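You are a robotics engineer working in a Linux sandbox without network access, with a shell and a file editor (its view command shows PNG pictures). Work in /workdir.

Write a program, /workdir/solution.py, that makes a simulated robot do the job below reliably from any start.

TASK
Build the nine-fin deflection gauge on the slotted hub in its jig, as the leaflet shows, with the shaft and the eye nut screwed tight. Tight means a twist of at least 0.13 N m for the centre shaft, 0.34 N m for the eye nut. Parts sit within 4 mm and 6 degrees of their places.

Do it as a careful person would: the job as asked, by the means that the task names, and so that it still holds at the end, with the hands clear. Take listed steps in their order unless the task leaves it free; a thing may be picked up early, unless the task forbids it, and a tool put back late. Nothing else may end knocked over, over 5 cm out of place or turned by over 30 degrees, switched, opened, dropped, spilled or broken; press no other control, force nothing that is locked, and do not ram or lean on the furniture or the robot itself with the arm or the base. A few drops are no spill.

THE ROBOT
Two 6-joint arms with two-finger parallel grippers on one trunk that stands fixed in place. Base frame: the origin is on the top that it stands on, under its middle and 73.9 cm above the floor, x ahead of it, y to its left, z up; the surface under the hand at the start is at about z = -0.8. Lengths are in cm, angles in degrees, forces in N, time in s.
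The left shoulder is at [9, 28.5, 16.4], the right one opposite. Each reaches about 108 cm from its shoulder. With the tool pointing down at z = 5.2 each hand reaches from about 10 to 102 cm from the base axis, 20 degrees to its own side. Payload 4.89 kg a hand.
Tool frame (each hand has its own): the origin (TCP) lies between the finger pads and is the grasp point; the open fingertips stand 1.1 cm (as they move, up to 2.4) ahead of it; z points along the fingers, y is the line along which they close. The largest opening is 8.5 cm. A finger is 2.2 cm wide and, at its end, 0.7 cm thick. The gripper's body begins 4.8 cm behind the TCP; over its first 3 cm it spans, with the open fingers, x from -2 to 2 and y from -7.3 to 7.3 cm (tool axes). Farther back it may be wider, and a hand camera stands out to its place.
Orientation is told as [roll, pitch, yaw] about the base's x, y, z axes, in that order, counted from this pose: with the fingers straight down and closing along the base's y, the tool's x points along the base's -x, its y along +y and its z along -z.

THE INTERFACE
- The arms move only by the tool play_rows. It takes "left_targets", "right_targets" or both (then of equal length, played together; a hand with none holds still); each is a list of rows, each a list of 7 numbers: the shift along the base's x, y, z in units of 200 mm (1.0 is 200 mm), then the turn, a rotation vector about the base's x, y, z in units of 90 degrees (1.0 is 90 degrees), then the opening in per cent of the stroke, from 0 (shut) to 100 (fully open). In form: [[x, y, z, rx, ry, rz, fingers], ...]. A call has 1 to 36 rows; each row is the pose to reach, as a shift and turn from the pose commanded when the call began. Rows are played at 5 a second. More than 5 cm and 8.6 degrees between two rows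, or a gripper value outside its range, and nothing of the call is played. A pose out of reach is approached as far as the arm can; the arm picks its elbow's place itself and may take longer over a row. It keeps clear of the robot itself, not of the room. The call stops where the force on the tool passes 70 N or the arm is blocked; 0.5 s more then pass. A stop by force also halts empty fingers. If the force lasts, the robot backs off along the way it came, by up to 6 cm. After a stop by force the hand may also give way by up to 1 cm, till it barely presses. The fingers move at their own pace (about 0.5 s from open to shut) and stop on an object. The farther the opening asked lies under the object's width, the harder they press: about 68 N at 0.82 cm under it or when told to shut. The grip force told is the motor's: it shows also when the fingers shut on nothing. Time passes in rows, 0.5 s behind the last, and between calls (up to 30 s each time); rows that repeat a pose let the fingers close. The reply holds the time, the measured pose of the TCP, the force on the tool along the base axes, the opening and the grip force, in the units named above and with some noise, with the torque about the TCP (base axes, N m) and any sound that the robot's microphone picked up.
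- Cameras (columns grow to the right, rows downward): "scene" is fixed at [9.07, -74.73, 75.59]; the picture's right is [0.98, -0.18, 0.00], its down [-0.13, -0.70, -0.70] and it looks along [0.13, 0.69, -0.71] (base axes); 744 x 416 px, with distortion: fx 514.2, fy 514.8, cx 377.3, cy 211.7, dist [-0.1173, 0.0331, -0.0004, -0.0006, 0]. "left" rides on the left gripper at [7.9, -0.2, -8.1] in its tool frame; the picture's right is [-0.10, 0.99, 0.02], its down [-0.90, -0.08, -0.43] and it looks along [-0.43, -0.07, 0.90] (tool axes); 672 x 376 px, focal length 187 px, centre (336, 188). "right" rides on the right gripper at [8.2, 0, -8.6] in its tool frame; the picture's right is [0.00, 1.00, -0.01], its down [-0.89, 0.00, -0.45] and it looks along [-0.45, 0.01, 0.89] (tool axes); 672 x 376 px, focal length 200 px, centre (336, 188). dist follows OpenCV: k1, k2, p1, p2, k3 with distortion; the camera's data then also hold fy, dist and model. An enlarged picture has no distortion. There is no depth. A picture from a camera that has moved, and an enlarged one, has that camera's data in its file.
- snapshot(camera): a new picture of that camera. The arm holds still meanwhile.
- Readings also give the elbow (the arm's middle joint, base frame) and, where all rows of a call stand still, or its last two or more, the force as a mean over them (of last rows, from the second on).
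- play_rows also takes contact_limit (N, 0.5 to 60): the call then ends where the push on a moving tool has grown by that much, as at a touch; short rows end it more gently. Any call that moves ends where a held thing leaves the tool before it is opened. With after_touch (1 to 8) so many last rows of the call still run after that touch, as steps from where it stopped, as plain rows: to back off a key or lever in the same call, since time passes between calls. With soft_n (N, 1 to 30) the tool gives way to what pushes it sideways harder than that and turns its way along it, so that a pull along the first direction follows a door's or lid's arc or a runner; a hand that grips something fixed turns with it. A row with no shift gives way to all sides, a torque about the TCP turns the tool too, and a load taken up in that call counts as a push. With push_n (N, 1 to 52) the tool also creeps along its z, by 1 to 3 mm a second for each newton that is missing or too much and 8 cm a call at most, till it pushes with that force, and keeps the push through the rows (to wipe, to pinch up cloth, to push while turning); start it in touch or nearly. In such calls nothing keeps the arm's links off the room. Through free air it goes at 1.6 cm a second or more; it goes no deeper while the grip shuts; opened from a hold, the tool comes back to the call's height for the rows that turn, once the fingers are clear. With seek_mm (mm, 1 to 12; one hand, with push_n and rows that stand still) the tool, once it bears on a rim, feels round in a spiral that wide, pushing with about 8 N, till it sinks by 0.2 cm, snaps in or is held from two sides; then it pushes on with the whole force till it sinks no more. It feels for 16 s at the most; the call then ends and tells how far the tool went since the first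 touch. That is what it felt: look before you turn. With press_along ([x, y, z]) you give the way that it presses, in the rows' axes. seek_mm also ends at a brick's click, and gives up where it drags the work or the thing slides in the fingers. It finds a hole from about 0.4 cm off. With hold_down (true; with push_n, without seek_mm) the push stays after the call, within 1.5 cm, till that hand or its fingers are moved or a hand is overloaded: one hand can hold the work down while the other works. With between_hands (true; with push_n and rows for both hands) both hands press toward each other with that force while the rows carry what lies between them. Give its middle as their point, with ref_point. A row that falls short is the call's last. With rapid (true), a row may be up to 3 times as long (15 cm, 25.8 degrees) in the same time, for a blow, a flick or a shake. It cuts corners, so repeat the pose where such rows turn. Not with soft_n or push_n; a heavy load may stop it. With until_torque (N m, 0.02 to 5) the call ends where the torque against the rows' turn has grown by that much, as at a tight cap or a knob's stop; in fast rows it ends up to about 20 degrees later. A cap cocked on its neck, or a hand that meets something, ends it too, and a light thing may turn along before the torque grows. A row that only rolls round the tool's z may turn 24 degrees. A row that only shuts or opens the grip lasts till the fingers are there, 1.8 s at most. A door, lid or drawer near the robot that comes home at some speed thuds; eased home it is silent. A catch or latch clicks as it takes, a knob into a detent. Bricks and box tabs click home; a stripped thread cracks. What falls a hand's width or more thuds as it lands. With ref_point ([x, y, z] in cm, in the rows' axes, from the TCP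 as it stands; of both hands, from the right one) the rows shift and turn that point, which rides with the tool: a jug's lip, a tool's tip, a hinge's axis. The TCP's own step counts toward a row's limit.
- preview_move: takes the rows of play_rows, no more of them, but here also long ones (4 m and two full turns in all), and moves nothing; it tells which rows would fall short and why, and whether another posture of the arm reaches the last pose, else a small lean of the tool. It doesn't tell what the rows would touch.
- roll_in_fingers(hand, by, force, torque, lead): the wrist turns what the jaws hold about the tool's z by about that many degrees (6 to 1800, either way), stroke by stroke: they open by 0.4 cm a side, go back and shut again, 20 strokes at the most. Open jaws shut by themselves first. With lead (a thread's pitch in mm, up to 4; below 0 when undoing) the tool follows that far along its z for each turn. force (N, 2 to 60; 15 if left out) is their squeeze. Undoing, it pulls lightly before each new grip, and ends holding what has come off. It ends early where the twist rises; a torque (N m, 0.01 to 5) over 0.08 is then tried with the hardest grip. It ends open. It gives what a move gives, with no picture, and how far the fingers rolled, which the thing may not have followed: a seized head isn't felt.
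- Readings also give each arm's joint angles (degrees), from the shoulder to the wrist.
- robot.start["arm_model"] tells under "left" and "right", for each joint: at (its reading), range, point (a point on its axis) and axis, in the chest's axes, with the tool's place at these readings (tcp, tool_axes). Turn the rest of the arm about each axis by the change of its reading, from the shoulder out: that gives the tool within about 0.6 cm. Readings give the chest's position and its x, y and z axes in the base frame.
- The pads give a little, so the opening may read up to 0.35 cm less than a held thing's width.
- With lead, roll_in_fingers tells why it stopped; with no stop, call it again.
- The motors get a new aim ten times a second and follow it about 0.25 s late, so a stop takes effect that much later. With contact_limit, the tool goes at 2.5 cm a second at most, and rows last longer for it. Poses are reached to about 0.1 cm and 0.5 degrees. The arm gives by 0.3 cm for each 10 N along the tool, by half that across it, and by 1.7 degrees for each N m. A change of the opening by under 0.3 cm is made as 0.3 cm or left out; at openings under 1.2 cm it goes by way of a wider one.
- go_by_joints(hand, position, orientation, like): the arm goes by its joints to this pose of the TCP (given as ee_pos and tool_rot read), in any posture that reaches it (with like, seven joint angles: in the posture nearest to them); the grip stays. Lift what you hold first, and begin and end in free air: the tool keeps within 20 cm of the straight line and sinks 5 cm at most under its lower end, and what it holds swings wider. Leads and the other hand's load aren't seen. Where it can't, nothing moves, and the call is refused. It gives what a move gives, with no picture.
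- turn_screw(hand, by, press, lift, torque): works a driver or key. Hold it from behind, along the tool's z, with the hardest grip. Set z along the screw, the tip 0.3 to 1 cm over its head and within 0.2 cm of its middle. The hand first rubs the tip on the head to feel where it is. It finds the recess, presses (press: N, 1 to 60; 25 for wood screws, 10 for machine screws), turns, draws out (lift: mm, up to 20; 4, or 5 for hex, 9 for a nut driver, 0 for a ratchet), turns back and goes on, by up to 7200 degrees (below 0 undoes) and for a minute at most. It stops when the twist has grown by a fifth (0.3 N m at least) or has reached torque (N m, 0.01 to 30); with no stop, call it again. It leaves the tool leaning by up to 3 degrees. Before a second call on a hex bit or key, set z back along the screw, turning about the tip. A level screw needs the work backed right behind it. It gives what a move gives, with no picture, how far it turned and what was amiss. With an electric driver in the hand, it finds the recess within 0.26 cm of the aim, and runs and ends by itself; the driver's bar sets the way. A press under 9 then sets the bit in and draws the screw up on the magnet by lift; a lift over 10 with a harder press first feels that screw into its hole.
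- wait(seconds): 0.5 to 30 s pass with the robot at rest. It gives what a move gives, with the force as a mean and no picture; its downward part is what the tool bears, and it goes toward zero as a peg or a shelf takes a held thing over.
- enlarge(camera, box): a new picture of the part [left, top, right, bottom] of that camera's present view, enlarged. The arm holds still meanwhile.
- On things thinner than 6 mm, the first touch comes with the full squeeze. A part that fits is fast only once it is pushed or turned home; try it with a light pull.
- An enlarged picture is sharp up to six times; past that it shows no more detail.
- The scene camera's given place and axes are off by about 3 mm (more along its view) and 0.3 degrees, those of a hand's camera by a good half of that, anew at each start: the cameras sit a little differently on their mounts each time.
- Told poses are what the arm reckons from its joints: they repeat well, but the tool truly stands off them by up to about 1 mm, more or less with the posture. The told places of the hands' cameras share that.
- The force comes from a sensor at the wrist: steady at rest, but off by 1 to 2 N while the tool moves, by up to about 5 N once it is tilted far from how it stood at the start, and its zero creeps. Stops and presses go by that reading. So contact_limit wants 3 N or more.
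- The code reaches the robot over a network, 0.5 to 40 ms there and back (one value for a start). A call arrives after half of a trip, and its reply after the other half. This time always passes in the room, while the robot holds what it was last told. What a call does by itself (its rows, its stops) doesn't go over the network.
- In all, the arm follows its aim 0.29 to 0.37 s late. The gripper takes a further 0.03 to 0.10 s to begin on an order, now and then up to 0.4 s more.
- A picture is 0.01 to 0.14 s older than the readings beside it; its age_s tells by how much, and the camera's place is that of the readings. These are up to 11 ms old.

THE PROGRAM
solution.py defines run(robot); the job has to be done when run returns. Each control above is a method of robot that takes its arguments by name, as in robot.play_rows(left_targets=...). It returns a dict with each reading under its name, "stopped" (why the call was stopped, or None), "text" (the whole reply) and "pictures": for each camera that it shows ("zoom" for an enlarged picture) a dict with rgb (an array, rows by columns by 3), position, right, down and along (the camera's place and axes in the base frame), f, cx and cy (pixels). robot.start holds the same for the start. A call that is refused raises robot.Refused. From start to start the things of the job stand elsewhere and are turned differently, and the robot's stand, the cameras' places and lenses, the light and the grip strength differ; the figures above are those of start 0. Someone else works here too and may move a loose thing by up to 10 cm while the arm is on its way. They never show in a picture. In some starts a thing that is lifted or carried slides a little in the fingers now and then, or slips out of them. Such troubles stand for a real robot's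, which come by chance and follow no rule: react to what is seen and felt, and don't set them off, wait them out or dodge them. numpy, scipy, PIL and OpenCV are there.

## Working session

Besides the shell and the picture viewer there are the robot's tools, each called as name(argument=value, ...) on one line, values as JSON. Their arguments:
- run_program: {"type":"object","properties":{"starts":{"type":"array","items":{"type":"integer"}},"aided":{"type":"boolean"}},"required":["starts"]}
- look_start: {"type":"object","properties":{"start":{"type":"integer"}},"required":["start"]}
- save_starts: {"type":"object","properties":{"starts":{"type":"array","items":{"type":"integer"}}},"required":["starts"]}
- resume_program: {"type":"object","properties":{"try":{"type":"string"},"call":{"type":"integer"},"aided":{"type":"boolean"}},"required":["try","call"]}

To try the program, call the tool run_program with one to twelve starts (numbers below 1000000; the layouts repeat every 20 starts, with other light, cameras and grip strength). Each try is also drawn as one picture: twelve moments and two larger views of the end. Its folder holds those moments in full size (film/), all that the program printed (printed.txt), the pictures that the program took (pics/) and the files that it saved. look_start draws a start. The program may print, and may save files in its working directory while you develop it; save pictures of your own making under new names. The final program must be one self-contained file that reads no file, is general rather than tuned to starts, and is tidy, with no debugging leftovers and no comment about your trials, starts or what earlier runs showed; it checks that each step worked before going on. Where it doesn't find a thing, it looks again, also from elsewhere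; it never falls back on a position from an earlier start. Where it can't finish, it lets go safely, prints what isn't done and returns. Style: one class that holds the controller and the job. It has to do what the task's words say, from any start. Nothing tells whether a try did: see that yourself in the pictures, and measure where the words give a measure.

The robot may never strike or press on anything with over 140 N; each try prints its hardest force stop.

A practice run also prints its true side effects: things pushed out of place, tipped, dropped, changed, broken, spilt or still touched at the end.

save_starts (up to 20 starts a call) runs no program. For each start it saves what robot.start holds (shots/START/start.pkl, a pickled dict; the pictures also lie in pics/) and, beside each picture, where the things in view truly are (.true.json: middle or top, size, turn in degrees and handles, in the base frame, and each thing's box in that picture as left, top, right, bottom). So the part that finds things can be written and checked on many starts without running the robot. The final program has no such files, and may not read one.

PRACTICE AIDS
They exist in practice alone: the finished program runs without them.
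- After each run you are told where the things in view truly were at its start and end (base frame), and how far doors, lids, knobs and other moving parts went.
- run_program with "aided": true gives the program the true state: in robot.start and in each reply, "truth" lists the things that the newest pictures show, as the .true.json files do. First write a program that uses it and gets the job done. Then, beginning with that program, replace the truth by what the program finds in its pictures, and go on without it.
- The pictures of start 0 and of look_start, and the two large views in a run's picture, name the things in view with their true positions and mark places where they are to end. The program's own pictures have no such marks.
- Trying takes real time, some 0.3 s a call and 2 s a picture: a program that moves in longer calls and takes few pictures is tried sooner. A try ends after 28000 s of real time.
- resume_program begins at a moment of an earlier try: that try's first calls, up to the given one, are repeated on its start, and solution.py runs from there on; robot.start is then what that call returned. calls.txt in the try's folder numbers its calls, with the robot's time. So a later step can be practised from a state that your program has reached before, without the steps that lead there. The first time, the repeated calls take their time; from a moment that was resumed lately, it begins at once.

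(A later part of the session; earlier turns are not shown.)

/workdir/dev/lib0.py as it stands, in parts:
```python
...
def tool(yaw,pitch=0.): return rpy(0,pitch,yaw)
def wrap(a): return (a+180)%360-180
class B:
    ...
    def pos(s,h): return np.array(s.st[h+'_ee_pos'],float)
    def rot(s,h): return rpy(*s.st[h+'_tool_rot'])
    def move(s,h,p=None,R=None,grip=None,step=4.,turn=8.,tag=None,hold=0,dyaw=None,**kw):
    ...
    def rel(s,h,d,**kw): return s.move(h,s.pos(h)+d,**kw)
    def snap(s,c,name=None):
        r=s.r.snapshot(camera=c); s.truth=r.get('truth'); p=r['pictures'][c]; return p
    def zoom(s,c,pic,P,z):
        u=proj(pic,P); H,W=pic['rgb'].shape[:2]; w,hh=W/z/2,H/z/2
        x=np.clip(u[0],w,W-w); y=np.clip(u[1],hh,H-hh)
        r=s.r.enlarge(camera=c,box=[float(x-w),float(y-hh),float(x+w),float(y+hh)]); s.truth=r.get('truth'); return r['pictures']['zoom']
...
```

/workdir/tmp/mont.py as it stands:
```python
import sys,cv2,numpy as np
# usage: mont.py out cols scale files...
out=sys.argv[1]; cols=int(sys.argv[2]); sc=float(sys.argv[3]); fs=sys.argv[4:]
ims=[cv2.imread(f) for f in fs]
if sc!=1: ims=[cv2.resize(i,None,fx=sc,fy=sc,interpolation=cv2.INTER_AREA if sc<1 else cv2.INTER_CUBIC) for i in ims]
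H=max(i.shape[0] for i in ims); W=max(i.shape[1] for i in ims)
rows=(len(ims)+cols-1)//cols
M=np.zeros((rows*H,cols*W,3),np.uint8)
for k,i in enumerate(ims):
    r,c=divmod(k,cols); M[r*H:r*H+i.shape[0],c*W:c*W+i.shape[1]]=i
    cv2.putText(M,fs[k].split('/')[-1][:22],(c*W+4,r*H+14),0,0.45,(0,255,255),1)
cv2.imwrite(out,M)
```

View /workdir/tmp/m.png

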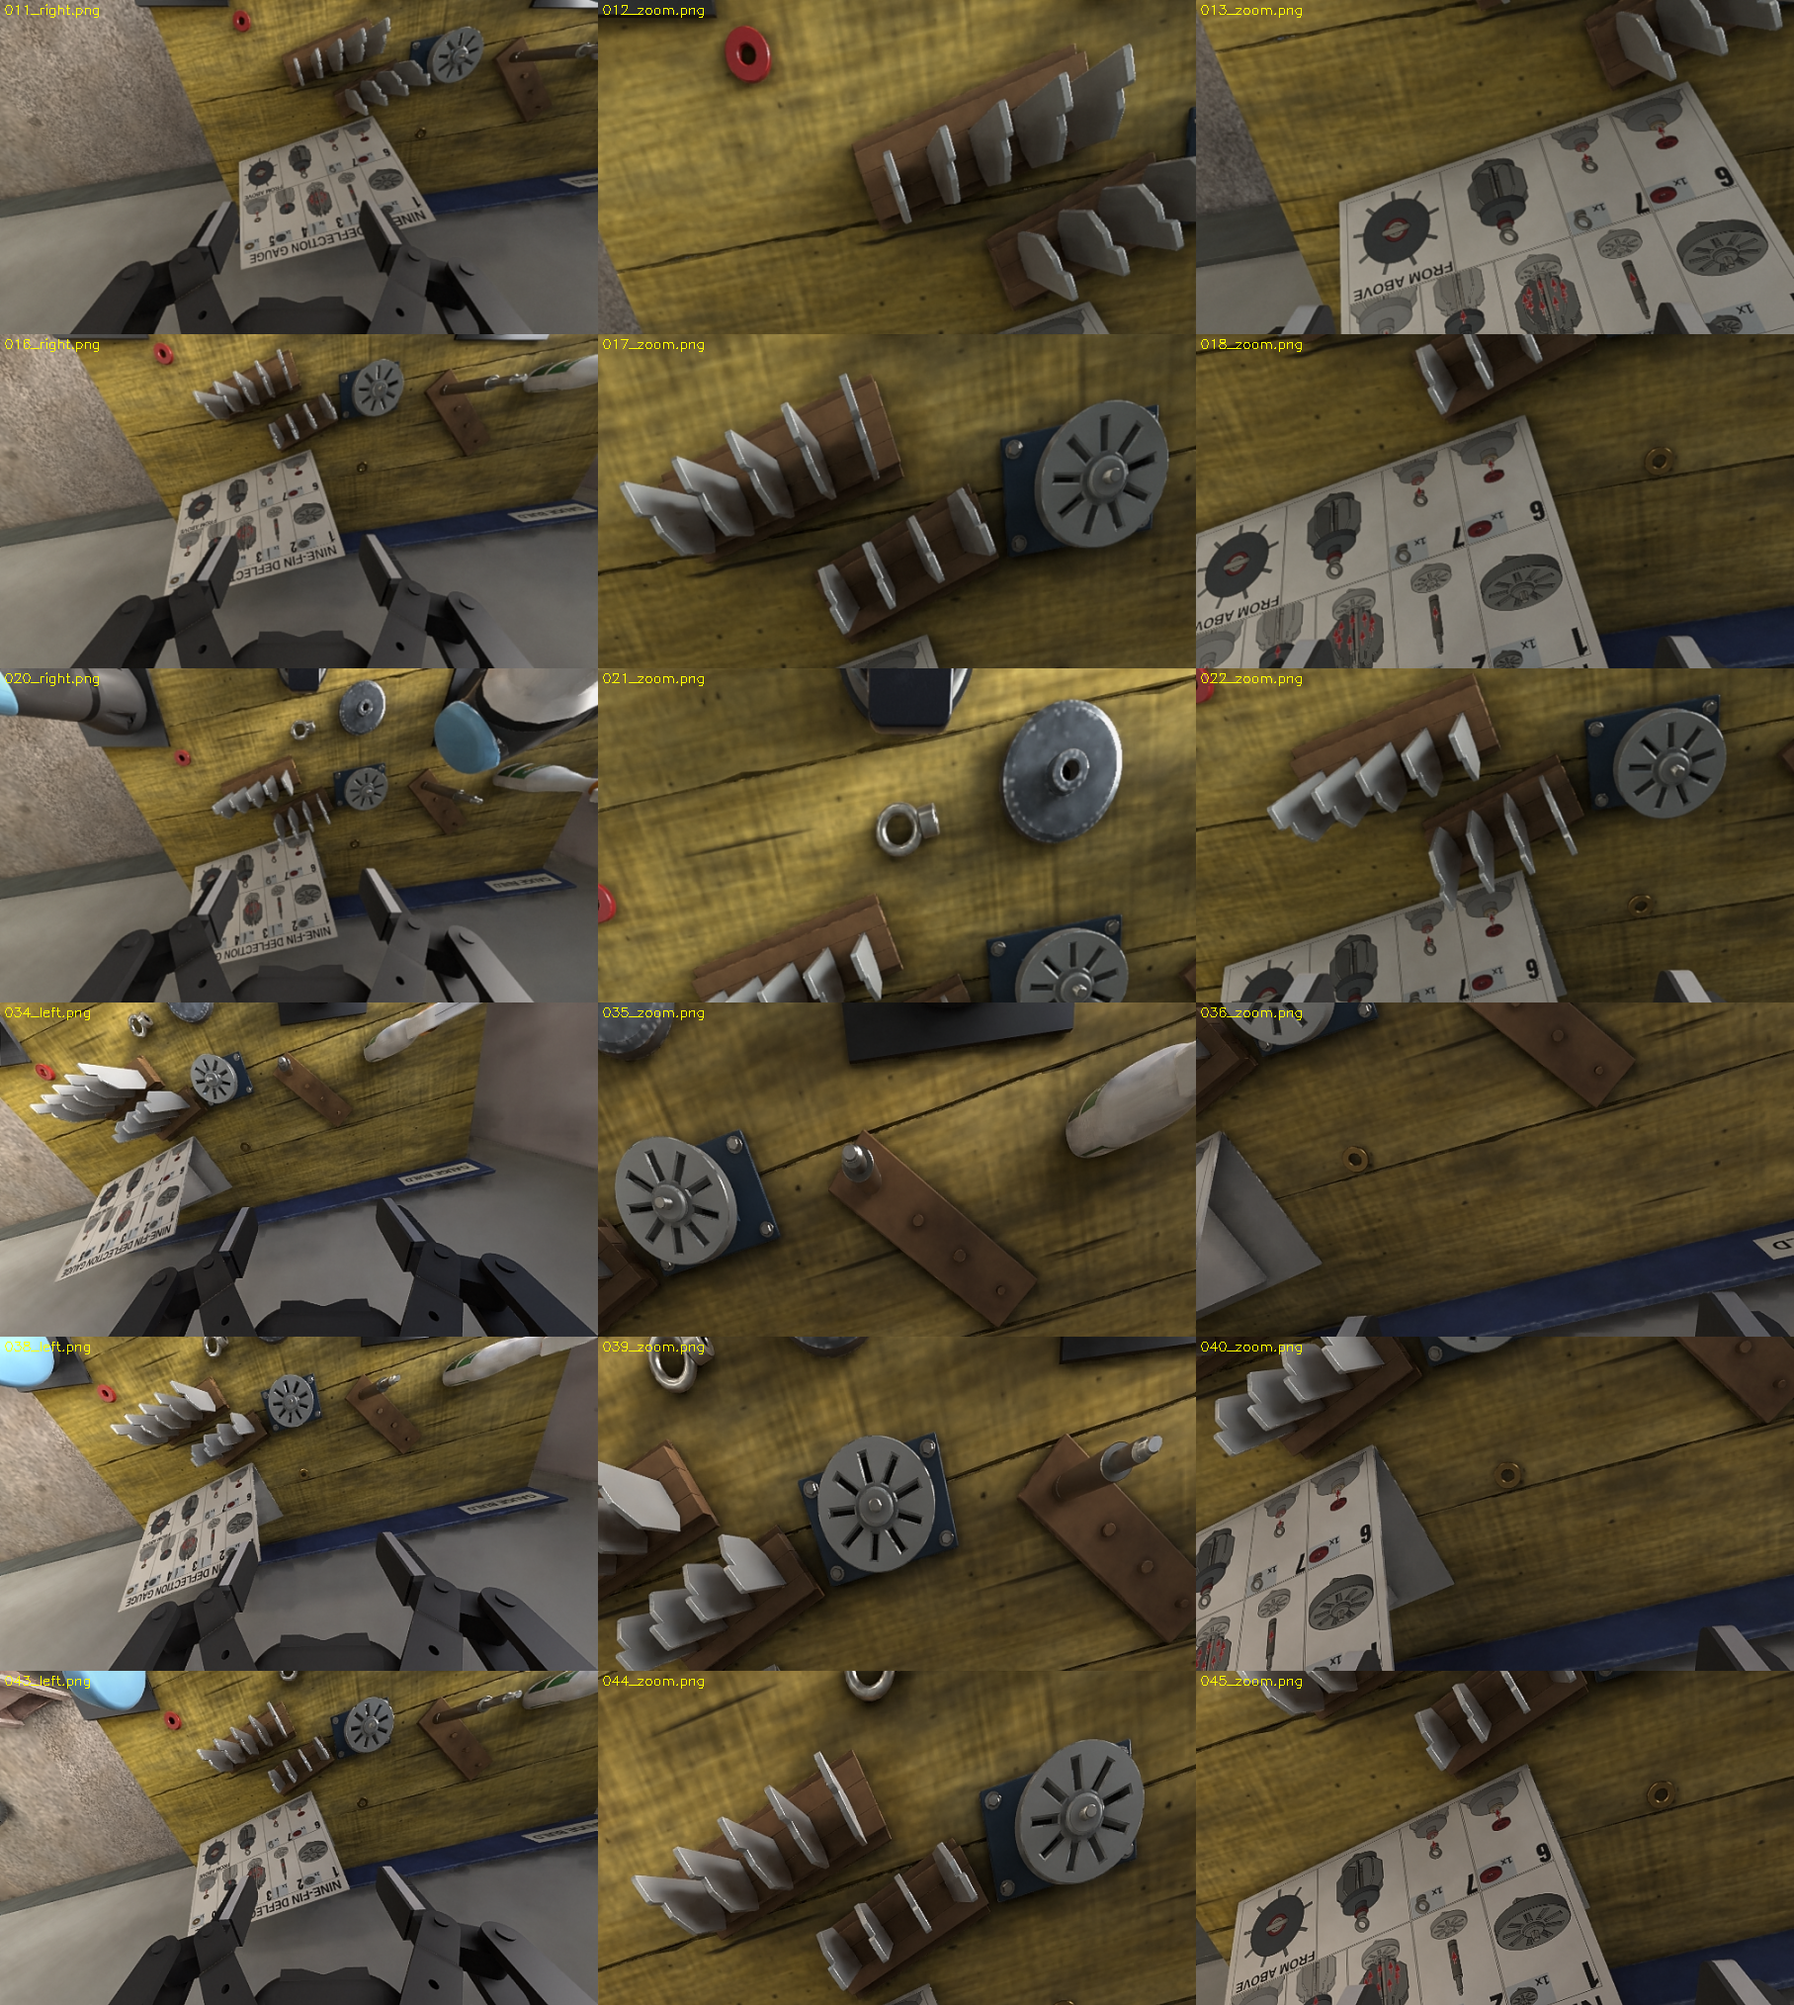

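```bash
cd /workdir && cat > dev/e4.py <<'E'
BASE={'left':np.array([6,42.]),'right':np.array([6,-42.])}
def azim(h,p):
    d=np.array(p[:2])-BASE[h]; return np.degrees(np.arctan2(d[1],d[0])+(1 if h=='left' else -1)*np.arcsin(13.4/max(13.5,np.linalg.norm(d))))
def uv(a): return np.array([np.cos(np.radians(a)),np.sin(np.radians(a)),0])
class A(B):
    def T(s,name,near=None):
        l=[t for t in s.st['truth'] if t['name']==name]
        if near is not None: return min(l,key=lambda t:np.linalg.norm(np.array(t['centre'])-near))
        return l
    def go(s,h,p,yaw,z=32,grip=None):
        q=s.pos(h)
        if q[2]<z-1: s.move(h,[q[0],q[1],z])
        y0=azim(h,q)+wrap(s.st[h+'_tool_rot'][2]-azim(h,q)); y1=azim(h,p)+wrap(yaw-azim(h,p))
        s.move(h,[p[0],p[1],max(z,p[2])],dyaw=y1-y0,grip=grip); s.move(h,p,tool(yaw)); s.move(h,p,tool(yaw),hold=1)
    def use(s,h):
        o='left' if h=='right' else 'right'; p=[32,42 if o=='left' else -42,36]
        if np.linalg.norm(s.pos(o)-p)>2: s.go(o,p,0,z=36)
    def inhand(s,h,name,tag):
        t=s.T(name,s.pos(h)+[0,0,-4]); d=s.rot(h).T@(np.array(t['centre'])-s.pos(h))
        print('   ',tag,name,d.round(2),'yaw',round(wrap(t['yaw']-s.st[h+'_tool_rot'][2])),'tilt',t['tilt'],'w',s.st[h+'_grip_width'],s.st[h+'_grasp_force'])
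    def up(s,r,tag=None,h=None):
        if r['stopped']: r['stopped']=r['stopped'][:70]
        B.up(s,r)
        ex=[l[:150] for l in r['text'].split('\n') if not l.startswith(('left_','right_','chest','t:','left joints','right joints')) and 'as much as was asked' not in l]
        if tag or ex: print(tag,r.get('t'),*([r.get(h+k) for k in('_ee_pos','_contact_force','_grip_width')] if h else []),bool(r['stopped']),ex)
        return r
    def hub(s):
        if not hasattr(s,'H'): s.H=np.array([33,0,4.6])
        for z in (8,4,2):
            s.zoom('scene',s.sc,s.H,z); l=[t for t in s.truth if t['name']=='slotted hub']
            if not l:
                for h in('right','left'):
                    p=s.snap(h); s.zoom(h,p,s.H,z); l=l or [t for t in s.truth if t['name']=='slotted hub']
            if l: s.H=np.array(l[0]['centre']); s.hy=l[0]['yaw']-90; s.htop=l[0]['foot_top_z'][1]; return
def run(robot):
    b=A(robot); b.sc=b.snap('scene'); b.up(robot.wait(seconds=.5))
    sh=b.T('centre shaft')[0]; K=sh['size'][2]/16.8; S=b.T('nose cap')[0]['size'][0]/11.16; z0=b.T('red collar')[0]['foot_top_z'][0]
    h='left' if sh['centre'][1]>5 else 'right'; b.use(h); b.go(h,[35,0,36],0); b.hub(); H=b.H*[1,1,0]; top=z0+6.4*K
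    c=np.array(sh['centre']); zg=sh['foot_top_z'][1]-4.1; L=zg-sh['foot_top_z'][0]
    b.go(h,[c[0],c[1],zg+8],0,grip=5); b.move(h,[c[0],c[1],zg],contact_limit=5); b.move(h,grip=1.2); b.rel(h,[0,0,3],step=1); b.inhand(h,'centre shaft','up')
    b.go(h,H+[0,0,b.htop+L+.5],0,z=36); b.inhand(h,'centre shaft','over')
    b.rel(h,[0,0,-2.5],contact_limit=6,step=.2,tag='touch')
    for i in range(3):
        r=b.up(robot.roll_in_fingers(hand=h,by=1800,force=20,torque=0.25,lead=1.5),'roll',h)
        if r['stopped']: break
    b.move(h,grip=5); b.rel(h,[0,0,9]); b.hub(); H=b.H*[1,1,0]
    slots=[b.hy+40*i for i in range(9)]
    for f in sorted(b.T('gauge fin'),key=lambda t:t['centre'][1]):
        c=np.array(f['centre']); opts=[]
        for h in('left','right'):
            for fl in (0,180):
              for sl in slots:
                if abs(wrap(f['yaw']+180+fl-azim(h,c)))<172 and abs(wrap(sl+180+fl-azim(h,H+4*uv(sl))))<172: opts.append((np.linalg.norm(c[:2]-BASE[h])+fl-abs(wrap(sl+180-azim(h,H)))*.01,h,fl,sl))
        _,h,fl,sl=min(opts); slots.remove(sl); b.use(h); print('FIN',h,fl,sl)
        g=c*[1,1,0]-uv(f['yaw'])*.2*S+[0,0,f['foot_top_z'][1]-1.2]
        b.go(h,g+[0,0,4.5],f['yaw']+180+fl,grip=2.2); b.move(h,g,contact_limit=5); b.move(h,grip=0); b.rel(h,[0,0,3],step=1); b.inhand(h,'gauge fin','up')
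        g=H+uv(sl)*(4.735-.2)*S+[0,0,top+12.45*K-1.2]
        b.go(h,g+[0,0,2.4*K],sl+180+fl,z=z0+24*K+14.3*K+1); b.inhand(h,'gauge fin','over')
        b.move(h,g+[0,0,-.4],contact_limit=8,step=.3); print('   short',round(b.pos(h)[2]-g[2],2),b.st[h+'_contact_force'])
        b.move(h,grip=1.25); b.rel(h,[0,0,5],step=1.5)
    print([(t['centre'],t['yaw'],t['tilt']) for t in b.T('gauge fin')])
    for name,w,dz,seat in(('nose cap',3.2*S,4.1*K-1.6*K,17.0),('brass washer',3.4*S,.08,21.1),('red collar',4.1*S,.1,21.6)):
        t=b.T(name)[0]; c=np.array(t['centre']); h=min(BASE,key=lambda h:abs(np.linalg.norm(c[:2]-BASE[h])-50)); b.use(h); y=azim(h,c)
        zg=z0+dz+2.3
        b.go(h,[c[0],c[1],zg+5],y,grip=w+2); b.move(h,[c[0],c[1],zg],contact_limit=5,tag='down'); b.move(h,grip=w-1,tag='shut'); b.rel(h,[0,0,3],step=1); b.inhand(h,name,'up')
        if name=='nose cap' and LOOK:
            b.go(h,[45,8,45],0); o='right'; b.move(o,[45,-20,25],tool(90)); b.move(o,[45,-12,30],tool(75,-90)); p=b.snap(o); b.zoom(o,p,b.pos(h)-[0,0,3],3); b.move(o,[45,-25,34],tool(75)); b.use(h)
        zs=z0+seat*K+dz+2.3
        b.go(h,H+[0,0,z0+24.4*K+dz+2.3],azim(h,H),z=34); b.inhand(h,name,'over'); p=b.snap(h); b.zoom(h,p,b.pos(h)-[0,0,3],2.5)
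        b.move(h,H+[0,0,zs-.4],contact_limit=8,step=.3); print('   short',round(b.pos(h)[2]-zs,2),b.st[h+'_contact_force'])
        b.move(h,grip=w+2); b.rel(h,[0,0,7],step=2); print(b.T(name))
    b.zoom('scene',b.sc,H+[0,0,14],3)
LOOK=True
E
cat dev/lib0.py dev/e4.py | sed "s/if not tag: print('STOP'.*/pass/" > solution.py
```

```text
(no output)
```

run_program(starts=[3], aided=true)

```text
start 3: the program ran to its end; ended at 486 s after 222 calls; force stops 0; side effects: none; picture: runs/007_start3/film.png
truly, at the start (base frame, cm): gauge fin middle [55.8, 32.0, 7.7], turned 137.0 degrees; gauge fin middle [52.8, 28.9, 7.7], turned 137.0 degrees; gauge fin middle [49.9, 25.7, 7.7], turned 137.0 degrees; gauge fin middle [47.0, 22.6, 7.7], turned 137.0 degrees; gauge fin middle [44.1, 19.4, 7.7], turned 137.0 degrees; gauge fin middle [49.3, -16.2, 7.7], turned -176.0 degrees; gauge fin middle [49.6, -20.4, 7.7], turned -176.0 degrees; gauge fin middle [50.0, -24.7, 7.7], turned -176.0 degrees; gauge fin middle [50.3, -29.0, 7.7], turned -176.0 degrees; nose cap middle [30.7, 23.0, 1.8], turned 46.0 degrees; brass washer middle [52.0, -40.6, 0.0], turned -122.0 degrees; red collar middle [22.3, -37.2, 0.2], turned 75.0 degrees; centre shaft middle [35.0, -20.3, 9.4], turned -26.0 degrees; eye nut middle [33.1, -11.4, 0.8], turned 177.0 degrees; oil can middle [67.6, 51.8, 9.8], turned -104.0 degrees; slotted hub middle [40.7, -2.9, 4.6], turned -86.0 degrees
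truly, at the end (base frame, cm): gauge fin middle [37.0, -0.1, 11.4], turned 142.0 degrees; gauge fin middle [36.0, -3.2, 11.4], turned -178.0 degrees; gauge fin middle [37.2, -6.2, 11.4], turned -138.0 degrees; gauge fin middle [40.1, -7.7, 11.4], turned -98.0 degrees; gauge fin middle [43.2, -7.0, 11.4], turned -58.0 degrees; gauge fin middle [39.7, 1.6, 11.4], turned 102.0 degrees; gauge fin middle [45.2, -4.4, 11.4], turned -18.0 degrees; gauge fin middle [42.9, 1.2, 11.4], turned 62.0 degrees; nose cap middle [40.7, -3.0, 19.0], turned 20.0 degrees; brass washer middle [40.7, -2.9, 21.3], turned -73.0 degrees; red collar middle [22.3, -37.2, 0.2], turned 75.0 degrees; centre shaft middle [40.7, -3.0, 15.3], turned -17.0 degrees; eye nut middle [33.1, -11.4, 0.8], turned 177.0 degrees; slotted hub middle [40.7, -3.0, 4.6], turned -88.0 degrees; fin holder middle [51.3, -22.5, 1.1], turned -86.0 degrees; parts board middle [36.4, -29.4, 1.1], turned -81.0 degrees
1.2, 4.1], 'yaw': 20.0, 'tilt': 0, 'foot_top_z': [17.0, 21.1]}]
None 438.1 [40.79, -22.06, 35.93] [1.2, -3.4, -2.5] 5.4 False ["right hand out of reach, approached as far as the arm can: row 1 (row 1: the arm would meet the robot's body; short by 3.0 cm and 7.0 degrees)"]
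None 438.9 [40.94, -22.31, 35.62] [1.5, -3.1, -2.3] 5.4 False ["right hand out of reach, approached as far as the arm can: row 1 (row 1: the arm would meet the robot's body; short by 2.4 cm and 7.0 degrees)"]
down 445.1 [52.0, -40.6, 2.15] [0.1, 0.1, 0.1] 5.4 False []
shut 446.2 [52.0, -40.6, 2.17] [-0.2, -0.2, 1.5] 3.44 False []
    up brass washer [ 0.01 -0.02  2.18] yaw -107 tilt 0 w 3.44 78.6
    over brass washer [-0.03  0.02  2.16] yaw -107 tilt 0 w 3.44 78.7
   short 0.16 [0.1, -0.3, 1.2]
[{'name': 'brass washer', 'centre': [40.7, -2.9, 21.3], 'size': [3.4, 3.4, 0.5], 'yaw': -73.0, 'tilt': 0, 'foot_top_z': [21.1, 21.6]}]
None 470.2 [23.35, -27.91, 32.46] [0.2, 0.7, 0.1] 6.12 False ['left hand out of reach, approached as far as the arm can: row 18 (row 18: the arm would meet the other arm; short by 1.4 cm and 1.0 degrees)']
None 471.1 [23.46, -27.95, 32.36] [0.5, 0.1, -0.5] 6.12 False ['left hand out of reach, approached as far as the arm can: row 1 (row 1: the arm would meet the other arm; short by 3.7 cm and 1.0 degrees)']
None 471.9 [23.46, -27.95, 32.37] [0.5, 0.3, -0.3] 6.12 False ['left hand out of reach, approached as far as the arm can: row 1 (row 1: the arm would meet the other arm; short by 3.8 cm and 1.0 degrees)']
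down 472.8 [23.46, -27.95, 32.37] [0.6, 0.2, -0.3] 6.12 False ['left hand out of reach, approached as far as the arm can: row 1 (row 1: the arm would meet the other arm; short by 3.9 cm and 0.0 degrees)']
shut 473.9 [23.46, -27.95, 32.36] [0.6, 0.4, -0.7] 3.12 False []
None 474.7 [23.46, -27.95, 32.36] [0.4, 0.6, -0.6] 3.12 False ['left hand out of reach, approached as far as the arm can: row 1 (row 1: the arm would meet the other arm; short by 1.0 cm and 0.0 degrees)']
    up red collar [-7.44 -5.71 32.14] yaw 136 tilt 0 w 3.12 0.0
None 475.6 [23.46, -27.95, 32.36] [0.9, 0.1, -0.5] 3.12 False ['left hand out of reach, approached as far as the arm can: row 1 (row 1: the arm would meet the other arm; short by 1.6 cm and 0.0 degrees)']
    over red collar [ -7.07 -38.31  26.14] yaw 114 tilt 0 w 3.12 0.0
   short -0.0 [-0.4, 0.7, 6.7]
[{'name': 'red collar', 'centre': [22.3, -37.2, 0.2], 'size': [4.1, 4.1, 0.9], 'yaw': 75.0, 'tilt': 0, 'foot_top_z': [-0.2, 0.7]}]
```

```bash
cd /workdir; head -60 runs/007_start3/printed.txt | cut -c1-420; python3 tmp/mont.py tmp/m.png 2 1 $(ls runs/007_start3/pics/*zoom*.png | tail -5 | sed '4d')
```

```text
    up centre shaft [-0.03  0.01  4.37] yaw -26 tilt 0 w 2.52 96.7
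    over centre shaft [-0.02  0.03  4.3 ] yaw -26 tilt 0 w 2.52 97.4
touch 29.1 [40.71, -2.89, 20.29] [-0.6, -0.9, 0.5] 2.52 True []
roll 93.3 [40.71, -2.96, 19.76] [0.1, 0.0, 0.7] 3.79 False ['fingers rolled: 1020.0', 'strokes: 7']
roll 141.6 [40.74, -2.98, 19.62] [0.3, 0.0, 0.2] 3.84 True ['fingers rolled: 412.0', 'strokes: 5', 'stopped: the twist at the wrist rose to the torque asked for']
FIN right 0 22.0
    up gauge fin [0.21 0.   6.04] yaw -180 tilt 0 w 0.52 95.6
    over gauge fin [ 0.21 -0.04  6.02] yaw 180 tilt 1 w 0.52 95.5
   short 0.01 [-0.2, -0.8, 1.0]
FIN right 0 62.0
    up gauge fin [0.21 0.02 5.9 ] yaw -180 tilt 0 w 0.52 95.6
    over gauge fin [ 0.22 -0.01  5.88] yaw 180 tilt 0 w 0.52 95.7
   short -0.12 [-0.1, 0.5, 6.4]
FIN right 0 -18.0
    up gauge fin [0.16 0.05 6.  ] yaw -180 tilt 0 w 0.52 95.2
    over gauge fin [0.15 0.   5.96] yaw 180 tilt 0 w 0.52 95.9
   short -0.05 [-0.9, 0.1, 6.7]
FIN right 0 102.0
    up gauge fin [0.18 0.04 5.97] yaw -180 tilt 0 w 0.52 95.4
    over gauge fin [ 0.21 -0.02  6.02] yaw -180 tilt 0 w 0.52 95.7
   short -0.02 [-0.2, 0.2, 0.9]
FIN left 0 -58.0
    up gauge fin [ 0.25 -0.02  6.  ] yaw 180 tilt 0 w 0.52 95.4
    over gauge fin [ 0.19 -0.    6.06] yaw -180 tilt 0 w 0.52 95.3
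   short -0.01 [-1.5, 1.6, 5.7]
FIN left 0 -98.0
    up gauge fin [0.16 0.05 5.97] yaw -180 tilt 0 w 0.52 95.6
    over gauge fin [ 0.19 -0.03  5.97] yaw 180 tilt 0 w 0.52 95.4
   short -0.05 [0.0, 0.1, 0.3]
FIN left 0 -138.0
    up gauge fin [ 0.21 -0.    5.92] yaw -180 tilt 0 w 0.52 95.7
    over gauge fin [0.25 0.04 5.9 ] yaw -180 tilt 0 w 0.52 95.4
   short -0.09 [-1.1, 0.7, 6.5]
FIN left 0 -178.0
    up gauge fin [ 0.18 -0.01  5.97] yaw 180 tilt 0 w 0.52 95.4
    over gauge fin [ 0.15 -0.01  5.95] yaw -180 tilt 0 w 0.52 95.4
   short -0.06 [-1.8, 1.1, 6.6]
FIN left 0 142.0
    up gauge fin [0.18 0.04 5.9 ] yaw -180 tilt 0 w 0.52 95.2
    over gauge fin [ 0.22 -0.04  5.93] yaw -180 tilt 0 w 0.52 95.3
   short -0.11 [-0.8, 1.0, 5.9]
[([37.0, -0.1, 11.4], 142.0, 0), ([36.0, -3.2, 11.4], -178.0, 0), ([37.2, -6.2, 11.4], -138.0, 0), ([40.1, -7.7, 11.4], -98.0, 0), ([43.2, -7.0, 11.4], -58.0, 0), ([39.7, 1.6, 11.4], 102.0, 0), ([45.2, -4.4, 11.4], -18.0, 0), ([42.9, 1.2, 11.4], 62.0, 0), ([45.1, -1.2, 11.4], 22.0, 0)]
down 396.7 [30.7, 22.99, 4.57] [0.3, 0.4, -0.3] 5.19 False []
shut 398.0 [30.68, 22.99, 4.57] [-0.2, -0.8, 0.0] 3.21 False []
    up nose cap [ 0.06 -0.02  2.67] yaw 58 tilt 0 w 3.21 90.6
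None 411.6 [44.98, -12.22, 29.86] [2.8, -5.4, -2.0] 1.32 False ["right hand out of reach, approached as far as the arm can: row 12 (row 12: the arm can't take that pose from this posture; short by 0.3 cm and 3.0 deg"]
None 412.5 [45.01, -12.35, 29.87] [2.9, -4.8, -1.9] 1.27 False ["right hand out of reach, approached as far as the arm can: row 1 (row 1: the arm can't take that pose from this posture; short by 1.1 cm and 7.0 degre"]
None 416.0 [40.99, -21.52, 36.0] [1.9, -3.6, -2.8] 1.27 False ["right hand out of reach, approached as far as the arm can: row 4 (row 4: the arm can't take that pose from this posture; short by 2.9 cm and 6.0 degre"]
None 417.2 [40.78, -21.93, 35.93] [1.4, -3.7, -2.8] 1.27 False ["right hand out of reach, approached as far as the arm can: row 1 (row 1: the arm would meet the robot's body; short by 1.3 cm and 6.0 degrees)"]
None 418.1 [40.79, -21.94, 35.93] [1.8, -3.4, -2.5] 1.27 False ["right hand out of reach, approached as far as the arm can: row 1 (row 1: the arm would meet the robot's body; short by 1.7 cm and 7.0 degrees)"]
    over nose cap [-0.03 -0.03  2.72] yaw 58 tilt 0 w 3.21 90.8
   short 0.16 [-0.1, 0.3, -2.2]
[{'name': 'nose cap', 'centre': [40.7, -3.0, 19.0], 'size': [11.2, 11.2, 4.1], 'yaw': 20.0, 'tilt': 0, 'foot_top_z': [17.0, 21.1]}]
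None 438.1 [40.79, -22.06, 35.93] [1.2, -3.4, -2.5] 5.4 False ["right hand out of reach, approached as far as the arm can: row 1 (row 1: the arm would meet the robot's body; short by 3.0 cm and 7.0 degrees)"]
None 438.9 [40.94, -22.31, 35.62] [1.5, -3.1, -2.3] 5.4 False ["right hand out of reach, approached as far as the arm can: row 1 (row 1: the arm would meet the robot's body; short by 2.4 cm and 7.0 degrees)"]
down 445.1 [52.0, -40.6, 2.15] [0.1, 0.1, 0.1] 5.4 False []
shut 446.2 [52.0, -40.6, 2.17] [-0.2, -0.2, 1.5] 3.44 False []
    up brass washer [ 0.01 -0.02  2.18] yaw -107 tilt 0 w 3.44 78.6
    over brass washer [-0.03  0.02  2.16] yaw -107 tilt 0 w 3.44 78.7
   short 0.16 [0.1, -0.3, 1.2]
```

View /workdir/tmp/m.png

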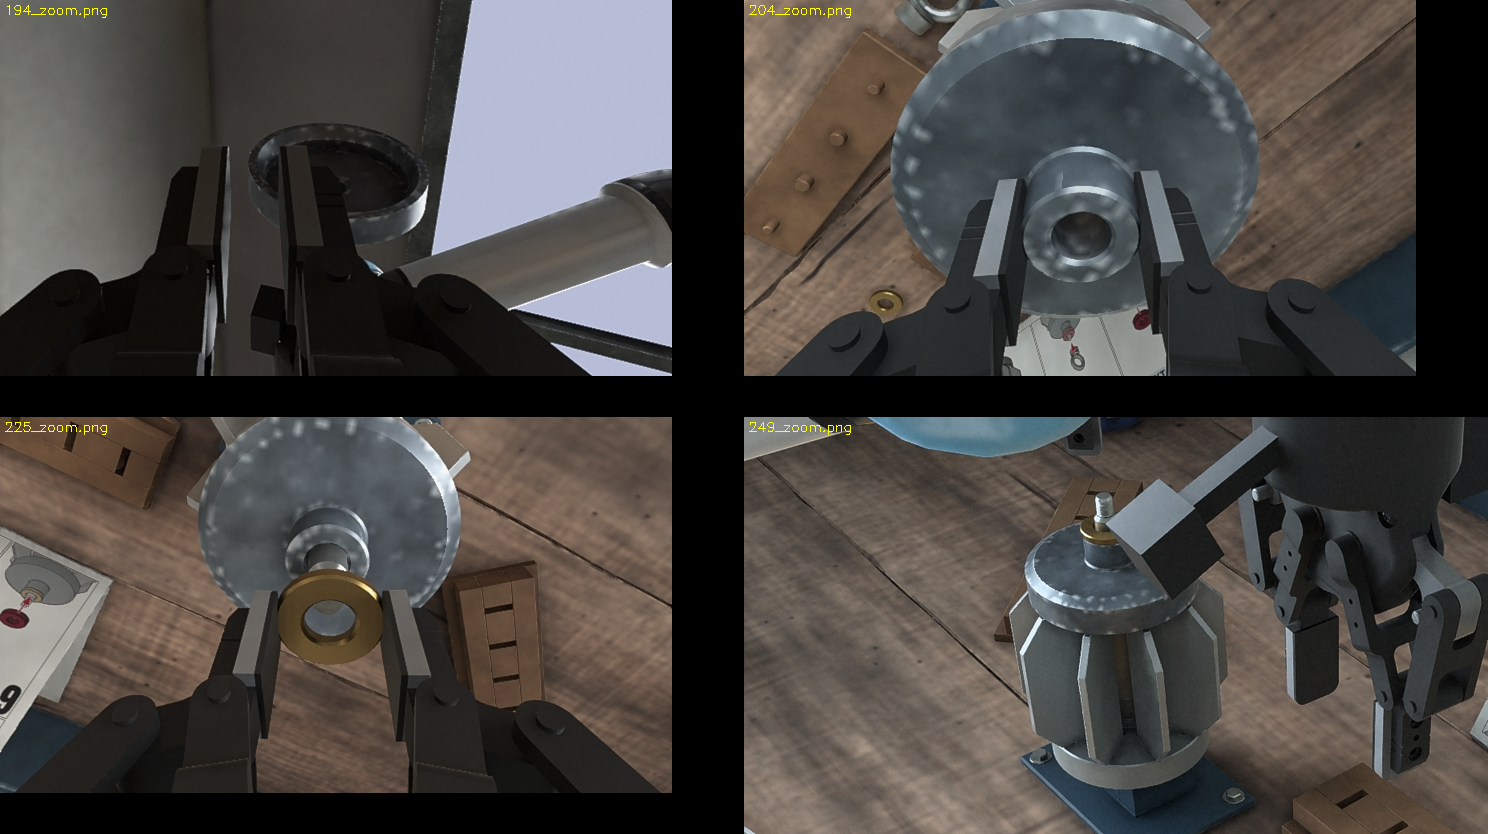

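```bash
cd /workdir
(echo 'LOG=open("log.txt","w")
def print(*a): LOG.write(" ".join(map(str,a))+"\n"); LOG.flush()'; cat dev/lib0.py dev/e4.py) | sed "s/if not tag: print('STOP'.*/pass/; s/LOOK=True/LOOK=False/; s/abs(np.linalg.norm(c\[:2\]-BASE\[h\])-50)/abs(np.linalg.norm(c[:2]-BASE[h])-45)/" > solution.py
```

```text
(no output)
```

run_program(starts=[7,10,11,13,19,24], aided=true)

```text
start 7: the program ran to its end; ended at 450 s after 212 calls; force stops 0; side effects: none; picture: runs/008_start7/film.png
truly, at the start (base frame, cm): gauge fin middle [41.1, 25.2, 8.4], turned -173.0 degrees; gauge fin middle [41.6, 21.1, 8.4], turned -173.0 degrees; gauge fin middle [42.2, 17.0, 8.4], turned -173.0 degrees; gauge fin middle [42.7, 12.8, 8.4], turned -173.0 degrees; gauge fin middle [43.3, 8.7, 8.4], turned -173.0 degrees; gauge fin middle [38.3, -13.7, 8.4], turned -165.0 degrees; gauge fin middle [39.4, -17.7, 8.4], turned -165.0 degrees; gauge fin middle [40.4, -21.7, 8.4], turned -165.0 degrees; gauge fin middle [41.5, -25.7, 8.4], turned -165.0 degrees; nose cap middle [16.2, 20.6, 1.7], turned -81.0 degrees; brass washer middle [18.4, -27.6, -0.3], turned -141.0 degrees; red collar middle [25.8, -41.3, -0.1], turned -11.0 degrees; centre shaft middle [26.2, -17.7, 10.3], turned -71.0 degrees; eye nut middle [32.6, -40.3, 0.4], turned 72.0 degrees; fin holder middle [43.6, 17.1, 0.9], turned -83.0 degrees; slotted hub middle [30.2, -4.4, 4.8], turned -76.0 degrees
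truly, at the end (base frame, cm): gauge fin middle [26.1, -2.3, 12.6], turned 154.0 degrees; gauge fin middle [25.8, -5.5, 12.6], turned -166.0 degrees; gauge fin middle [34.1, -1.9, 12.6], turned 34.0 degrees; gauge fin middle [27.6, -8.1, 12.6], turned -126.0 degrees; gauge fin middle [30.6, -9.0, 12.6], turned -86.0 degrees; gauge fin middle [33.4, -7.7, 12.6], turned -46.0 degrees; gauge fin middle [28.4, -0.2, 12.6], turned 114.0 degrees; gauge fin middle [34.8, -4.9, 12.6], turned -6.0 degrees; gauge fin middle [31.5, 0.0, 12.6], turned 73.0 degrees; nose cap middle [16.2, 20.6, 1.7], turned -81.0 degrees; brass washer middle [18.4, -27.6, -0.3], turned -141.0 degrees; red collar middle [25.8, -41.3, -0.1], turned -11.0 degrees; centre shaft middle [30.2, -4.4, 17.0], turned 105.0 degrees; eye nut middle [32.6, -40.3, 0.4], turned 72.0 degrees; slotted hub middle [30.2, -4.4, 4.8], turned -76.0 degrees; fin holder middle [41.2, -19.4, 0.9], turned -75.0 degrees

start 10: the program crashed; ended at 23 s after 31 calls; force stops 0; side effects: gm shaft is still touched; picture: runs/008_start10/film.png
truly, at the start (base frame, cm): gauge fin middle [45.3, 32.7, 6.9], turned 168.0 degrees; gauge fin middle [44.4, 28.6, 6.9], turned 168.0 degrees; gauge fin middle [43.6, 24.5, 6.9], turned 168.0 degrees; gauge fin middle [42.7, 20.4, 6.9], turned 168.0 degrees; gauge fin middle [41.8, 16.3, 6.9], turned 168.0 degrees; gauge fin middle [47.0, -14.2, 6.9], turned -175.0 degrees; gauge fin middle [47.4, -18.4, 6.9], turned -175.0 degrees; gauge fin middle [47.7, -22.6, 6.9], turned -175.0 degrees; gauge fin middle [48.1, -26.7, 6.9], turned -175.0 degrees; nose cap middle [20.2, 16.0, 1.1], turned -53.0 degrees; brass washer middle [53.1, -2.5, -0.7],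 turned 158.0 degrees; red collar middle [58.6, -8.5, -0.5], turned -170.0 degrees; centre shaft middle [27.6, -27.1, 8.5], turned -5.0 degrees; eye nut middle [25.9, -15.3, 0.1], turned -32.0 degrees; alcohol spray trigger middle [57.1, 43.8, 17.2], turned to -0.0 degrees (shut 0.0, open 20.0); slotted hub middle [40.5, -3.2, 3.8], turned -78.0 degrees
truly, at the end (base frame, cm): gauge fin middle [45.3, 32.7, 6.9], turned 168.0 degrees; gauge fin middle [44.4, 28.6, 6.9], turned 168.0 degrees; gauge fin middle [43.6, 24.5, 6.9], turned 168.0 degrees; gauge fin middle [42.7, 20.4, 6.9], turned 168.0 degrees; gauge fin middle [41.8, 16.3, 6.9], turned 168.0 degrees; gauge fin middle [47.0, -14.2, 6.9], turned -175.0 degrees; gauge fin middle [47.4, -18.4, 6.9], turned -175.0 degrees; gauge fin middle [47.7, -22.6, 6.9], turned -175.0 degrees; gauge fin middle [48.1, -26.7, 6.9], turned -175.0 degrees; nose cap middle [20.2, 16.0, 1.1], turned -53.0 degrees; brass washer middle [53.1, -2.5, -0.7], turned 158.0 degrees; red collar middle [58.6, -8.5, -0.5], turned -170.0 degrees; centre shaft middle [27.5, -27.1, 11.5], turned -5.0 degrees; eye nut middle [25.9, -15.3, 0.1], turned -32.0 degrees; parts board middle [31.7, -35.1, 0.3], turned -63.0 degrees; fin holder middle [49.0, -20.3, 0.4], turned -85.0 degrees
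truly, parts that move: alcohol spray trigger turns from 0 (shut) to 20 (open) degrees: -0 at the start, -0 to -0 on the way, -0 at the end
Traceback (most recent call last):
  File "solution.py", line 92, in run
    b.go(h,H+[0,0,b.htop+L+.5],0,z=36); b.inhand(h,'centre shaft','over')
                  ^^^^^^
AttributeError: 'A' object has no attribute 'htop'

start 11: the program ran to its end; ended at 442 s after 207 calls; force stops 0; side effects: none; picture: runs/008_start11/film.png
truly, at the start (base frame, cm): gauge fin middle [42.4, 29.8, 7.8], turned -145.0 degrees; gauge fin middle [44.8, 26.4, 7.8], turned -145.0 degrees; gauge fin middle [47.2, 23.0, 7.8], turned -145.0 degrees; gauge fin middle [49.6, 19.5, 7.8], turned -145.0 degrees; gauge fin middle [52.0, 16.1, 7.8], turned -145.0 degrees; gauge fin middle [54.4, -15.6, 7.8], turned 173.0 degrees; gauge fin middle [53.9, -19.7, 7.8], turned 173.0 degrees; gauge fin middle [53.4, -23.9, 7.8], turned 173.0 degrees; gauge fin middle [52.9, -28.0, 7.8], turned 173.0 degrees; nose cap middle [27.1, 0.4, 1.8], turned -5.0 degrees; brass washer middle [45.5, -17.0, 0.0], turned -71.0 degrees; red collar middle [26.5, -14.9, 0.2], turned -172.0 degrees; centre shaft middle [35.8, -16.9, 9.5], turned 50.0 degrees; eye nut middle [37.8, -44.6, 0.8], turned -33.0 degrees; fin holder middle [55.1, -22.0, 1.1], turned -97.0 degrees; slotted hub middle [41.9, -0.7, 4.6], turned -82.0 degrees
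truly, at the end (base frame, cm): gauge fin middle [37.9, 1.7, 11.5], turned 150.0 degrees; gauge fin middle [37.3, -1.4, 11.5], turned -170.0 degrees; gauge fin middle [38.9, -4.1, 11.5], turned -130.0 degrees; gauge fin middle [41.9, -5.2, 11.5], turned -90.0 degrees; gauge fin middle [44.8, -4.1, 11.5], turned -50.0 degrees; gauge fin middle [40.3, 3.8, 11.5], turned 110.0 degrees; gauge fin middle [46.5, -1.4, 11.5], turned -10.0 degrees; gauge fin middle [43.5, 3.8, 11.5], turned 70.0 degrees; nose cap middle [41.9, -0.6, 19.2], turned 6.0 degrees; brass washer middle [41.9, -0.6, 21.5], turned -52.0 degrees; red collar middle [41.9, -0.6, 22.3], turned -167.0 degrees; centre shaft middle [41.9, -0.6, 15.5], turned 164.0 degrees; eye nut middle [37.8, -44.6, 0.8], turned -33.0 degrees; slotted hub middle [41.9, -0.6, 4.6], turned -80.0 degrees; fin holder middle [55.1, -22.0, 1.1], turned -97.0 degrees; fin holder middle [48.4, 23.8, 1.1], turned -55.0 degrees
truly, parts that move: alcohol spray trigger turns from 0 (shut) to 20 (open) degrees: -0 at the start, -0 to -0 on the way, -0 at the end

start 13: the program ran to its end; ended at 467 s after 210 calls; force stops 0; side effects: none; picture: runs/008_start13/film.png
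truly, at the start (base frame, cm): gauge fin middle [40.3, 23.3, 7.0], turned -140.0 degrees; gauge fin middle [42.8, 20.3, 7.0], turned -140.0 degrees; gauge fin middle [45.4, 17.3, 7.0], turned -140.0 degrees; gauge fin middle [47.9, 14.3, 7.0], turned -140.0 degrees; gauge fin middle [50.4, 11.3, 7.0], turned -140.0 degrees; gauge fin middle [34.9, -14.9, 7.0], turned 155.0 degrees; gauge fin middle [33.2, -18.4, 7.0], turned 155.0 degrees; gauge fin middle [31.6, -22.0, 7.0], turned 155.0 degrees; gauge fin middle [29.9, -25.5, 7.0], turned 155.0 degrees; nose cap middle [14.4, 23.7, 1.2], turned -3.0 degrees; brass washer middle [15.9, 0.6, -0.5], turned -19.0 degrees; red collar middle [39.3, 0.6, -0.3], turned -91.0 degrees; centre shaft middle [17.4, -17.6, 8.6], turned 157.0 degrees; eye nut middle [27.2, -32.3, 0.2], turned 15.0 degrees; bar code scanner middle [62.0, 25.5, 7.8], turned 161.0 degrees; leaflet middle [48.9, -36.2, 12.1], turned -104.0 degrees
truly, at the end (base frame, cm): gauge fin middle [24.1, 2.9, 10.5], turned 168.0 degrees; gauge fin middle [24.5, -0.1, 10.5], turned -153.0 degrees; gauge fin middle [31.0, 5.3, 10.5], turned 47.0 degrees; gauge fin middle [26.6, -2.1, 10.5], turned -113.0 degrees; gauge fin middle [29.6, -2.2, 10.5], turned -72.0 degrees; gauge fin middle [32.0, -0.4, 10.5], turned -33.0 degrees; gauge fin middle [25.7, 5.3, 10.5], turned 127.0 degrees; gauge fin middle [32.6, 2.4, 10.5], turned 7.0 degrees; gauge fin middle [28.5, 6.2, 10.5], turned 87.0 degrees; nose cap middle [14.4, 23.7, 1.2], turned -3.0 degrees; brass washer middle [28.3, 1.9, 17.7], turned -33.0 degrees; red collar middle [39.4, 0.6, -0.3], turned -91.0 degrees; centre shaft middle [28.3, 1.9, 14.3], turned 60.0 degrees; eye nut middle [27.2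, -32.3, 0.2], turned 15.0 degrees; slotted hub middle [28.3, 1.9, 3.9], turned -103.0 degrees; leaflet middle [48.9, -36.2, 12.1], turned -104.0 degrees

start 19: the program ran to its end; ended at 463 s after 208 calls; force stops 0; side effects: none; picture: runs/008_start19/film.png
truly, at the start (base frame, cm): gauge fin middle [42.3, 34.1, 6.7], turned -165.0 degrees; gauge fin middle [43.3, 30.0, 6.7], turned -165.0 degrees; gauge fin middle [44.3, 26.0, 6.7], turned -165.0 degrees; gauge fin middle [45.4, 22.0, 6.7], turned -165.0 degrees; gauge fin middle [46.4, 18.0, 6.7], turned -165.0 degrees; gauge fin middle [48.3, -16.2, 6.7], turned -163.0 degrees; gauge fin middle [49.5, -20.2, 6.7], turned -163.0 degrees; gauge fin middle [50.7, -24.2, 6.7], turned -163.0 degrees; gauge fin middle [51.9, -28.2, 6.7], turned -163.0 degrees; nose cap middle [20.5, 2.2, 1.0], turned -44.0 degrees; brass washer middle [40.3, -14.9, -0.7], turned 24.0 degrees; red collar middle [52.2, -37.4, -0.5], turned -35.0 degrees; centre shaft middle [32.6, -19.4, 8.2], turned 146.0 degrees; eye nut middle [48.4, -7.6, 0.1], turned -34.0 degrees; alcohol spray trigger middle [70.2, 17.1, 17.1], turned to -0.0 degrees (shut 0.0, open 20.0); alcohol spray middle [67.8, 19.2, 10.3], turned 139.0 degrees
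truly, at the end (base frame, cm): gauge fin middle [33.3, 2.9, 10.1], turned 151.0 degrees; gauge fin middle [32.8, -0.2, 10.1], turned -169.0 degrees; gauge fin middle [34.4, -2.8, 10.1], turned -129.0 degrees; gauge fin middle [41.2, 3.1, 10.1], turned 31.0 degrees; gauge fin middle [37.3, -3.9, 10.1], turned -89.0 degrees; gauge fin middle [40.3, -2.8, 10.1], turned -49.0 degrees; gauge fin middle [35.6, 5.0, 10.1], turned 111.0 degrees; gauge fin middle [41.8, 0.0, 10.1], turned -9.0 degrees; gauge fin middle [38.8, 5.0, 10.1], turned 71.0 degrees; nose cap middle [37.3, 0.7, 17.4], turned -60.0 degrees; brass washer middle [37.3, 0.7, 19.6], turned 43.0 degrees; red collar middle [37.2, 0.7, 20.2], turned 11.0 degrees; centre shaft middle [37.3, 0.7, 13.9], turned 177.0 degrees; eye nut middle [48.4, -7.6, 0.1], turned -34.0 degrees; slotted hub middle [37.3, 0.7, 3.7], turned -79.0 degrees; alcohol spray trigger middle [70.2, 17.1, 17.1], turned to -0.0 degrees (shut 0.0, open 20.0)
truly, parts that move: alcohol spray trigger turns from 0 (shut) to 20 (open) degrees: -0 at the start, -0 to -0 on the way, -0 at the end

start 24: the program ran to its end; ended at 452 s after 209 calls; force stops 0; side effects: none; picture: runs/008_start24/film.png
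truly, at the start (base frame, cm): gauge fin middle [52.6, 29.4, 8.2], turned 157.0 degrees; gauge fin middle [51.0, 25.5, 8.2], turned 157.0 degrees; gauge fin middle [49.3, 21.5, 8.2], turned 157.0 degrees; gauge fin middle [47.6, 17.6, 8.2], turned 157.0 degrees; gauge fin middle [46.0, 13.7, 8.2], turned 157.0 degrees; gauge fin middle [47.9, -21.3, 8.2], turned 178.0 degrees; gauge fin middle [47.7, -25.5, 8.2], turned 178.0 degrees; gauge fin middle [47.5, -29.8, 8.2], turned 178.0 degrees; gauge fin middle [47.4, -34.1, 8.2], turned 178.0 degrees; nose cap middle [15.8, 18.9, 2.0], turned 99.0 degrees; brass washer middle [54.5, -1.7, 0.1], turned 114.0 degrees; red collar middle [29.8, 11.7, 0.4], turned 91.0 degrees; centre shaft middle [26.6, -24.0, 9.9], turned -32.0 degrees; eye nut middle [39.0, -16.0, 0.9], turned -162.0 degrees; alcohol spray trigger middle [63.5, 9.1, 19.6], turned to -0.0 degrees (shut 0.0, open 20.0); slotted hub middle [39.5, -2.6, 4.9], turned -98.0 degrees
truly, at the end (base frame, cm): gauge fin middle [36.4, 0.9, 12.0], turned 130.0 degrees; gauge fin middle [34.8, -1.8, 12.0], turned 170.0 degrees; gauge fin middle [35.4, -5.0, 12.0], turned -150.0 degrees; gauge fin middle [37.9, -7.1, 12.0], turned -110.0 degrees; gauge fin middle [41.1, -7.0, 12.0], turned -70.0 degrees; gauge fin middle [43.6, -5.0, 12.0], turned -32.0 degrees; gauge fin middle [39.5, 2.1, 12.0], turned 90.0 degrees; gauge fin middle [44.2, -1.8, 12.0], turned 10.0 degrees; gauge fin middle [42.5, 1.1, 12.0], turned 50.0 degrees; nose cap middle [15.8, 18.9, 2.0], turned 99.0 degrees; brass washer middle [39.5, -2.6, 19.8], turned 120.0 degrees; red collar middle [39.5, -2.6, 20.6], turned 80.0 degrees; centre shaft middle [39.5, -2.6, 16.1], turned 53.0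 degrees; eye nut middle [39.0, -16.0, 0.9], turned -162.0 degrees; slotted hub middle [39.5, -2.6, 4.9], turned -100.0 degrees; alcohol spray trigger middle [63.5, 9.1, 19.6], turned to -0.0 degrees (shut 0.0, open 20.0)
truly, parts that move: alcohol spray trigger turns from 0 (shut) to 20 (open) degrees: -0 at the start, -0 to -0 on the way, -0 at the end
```

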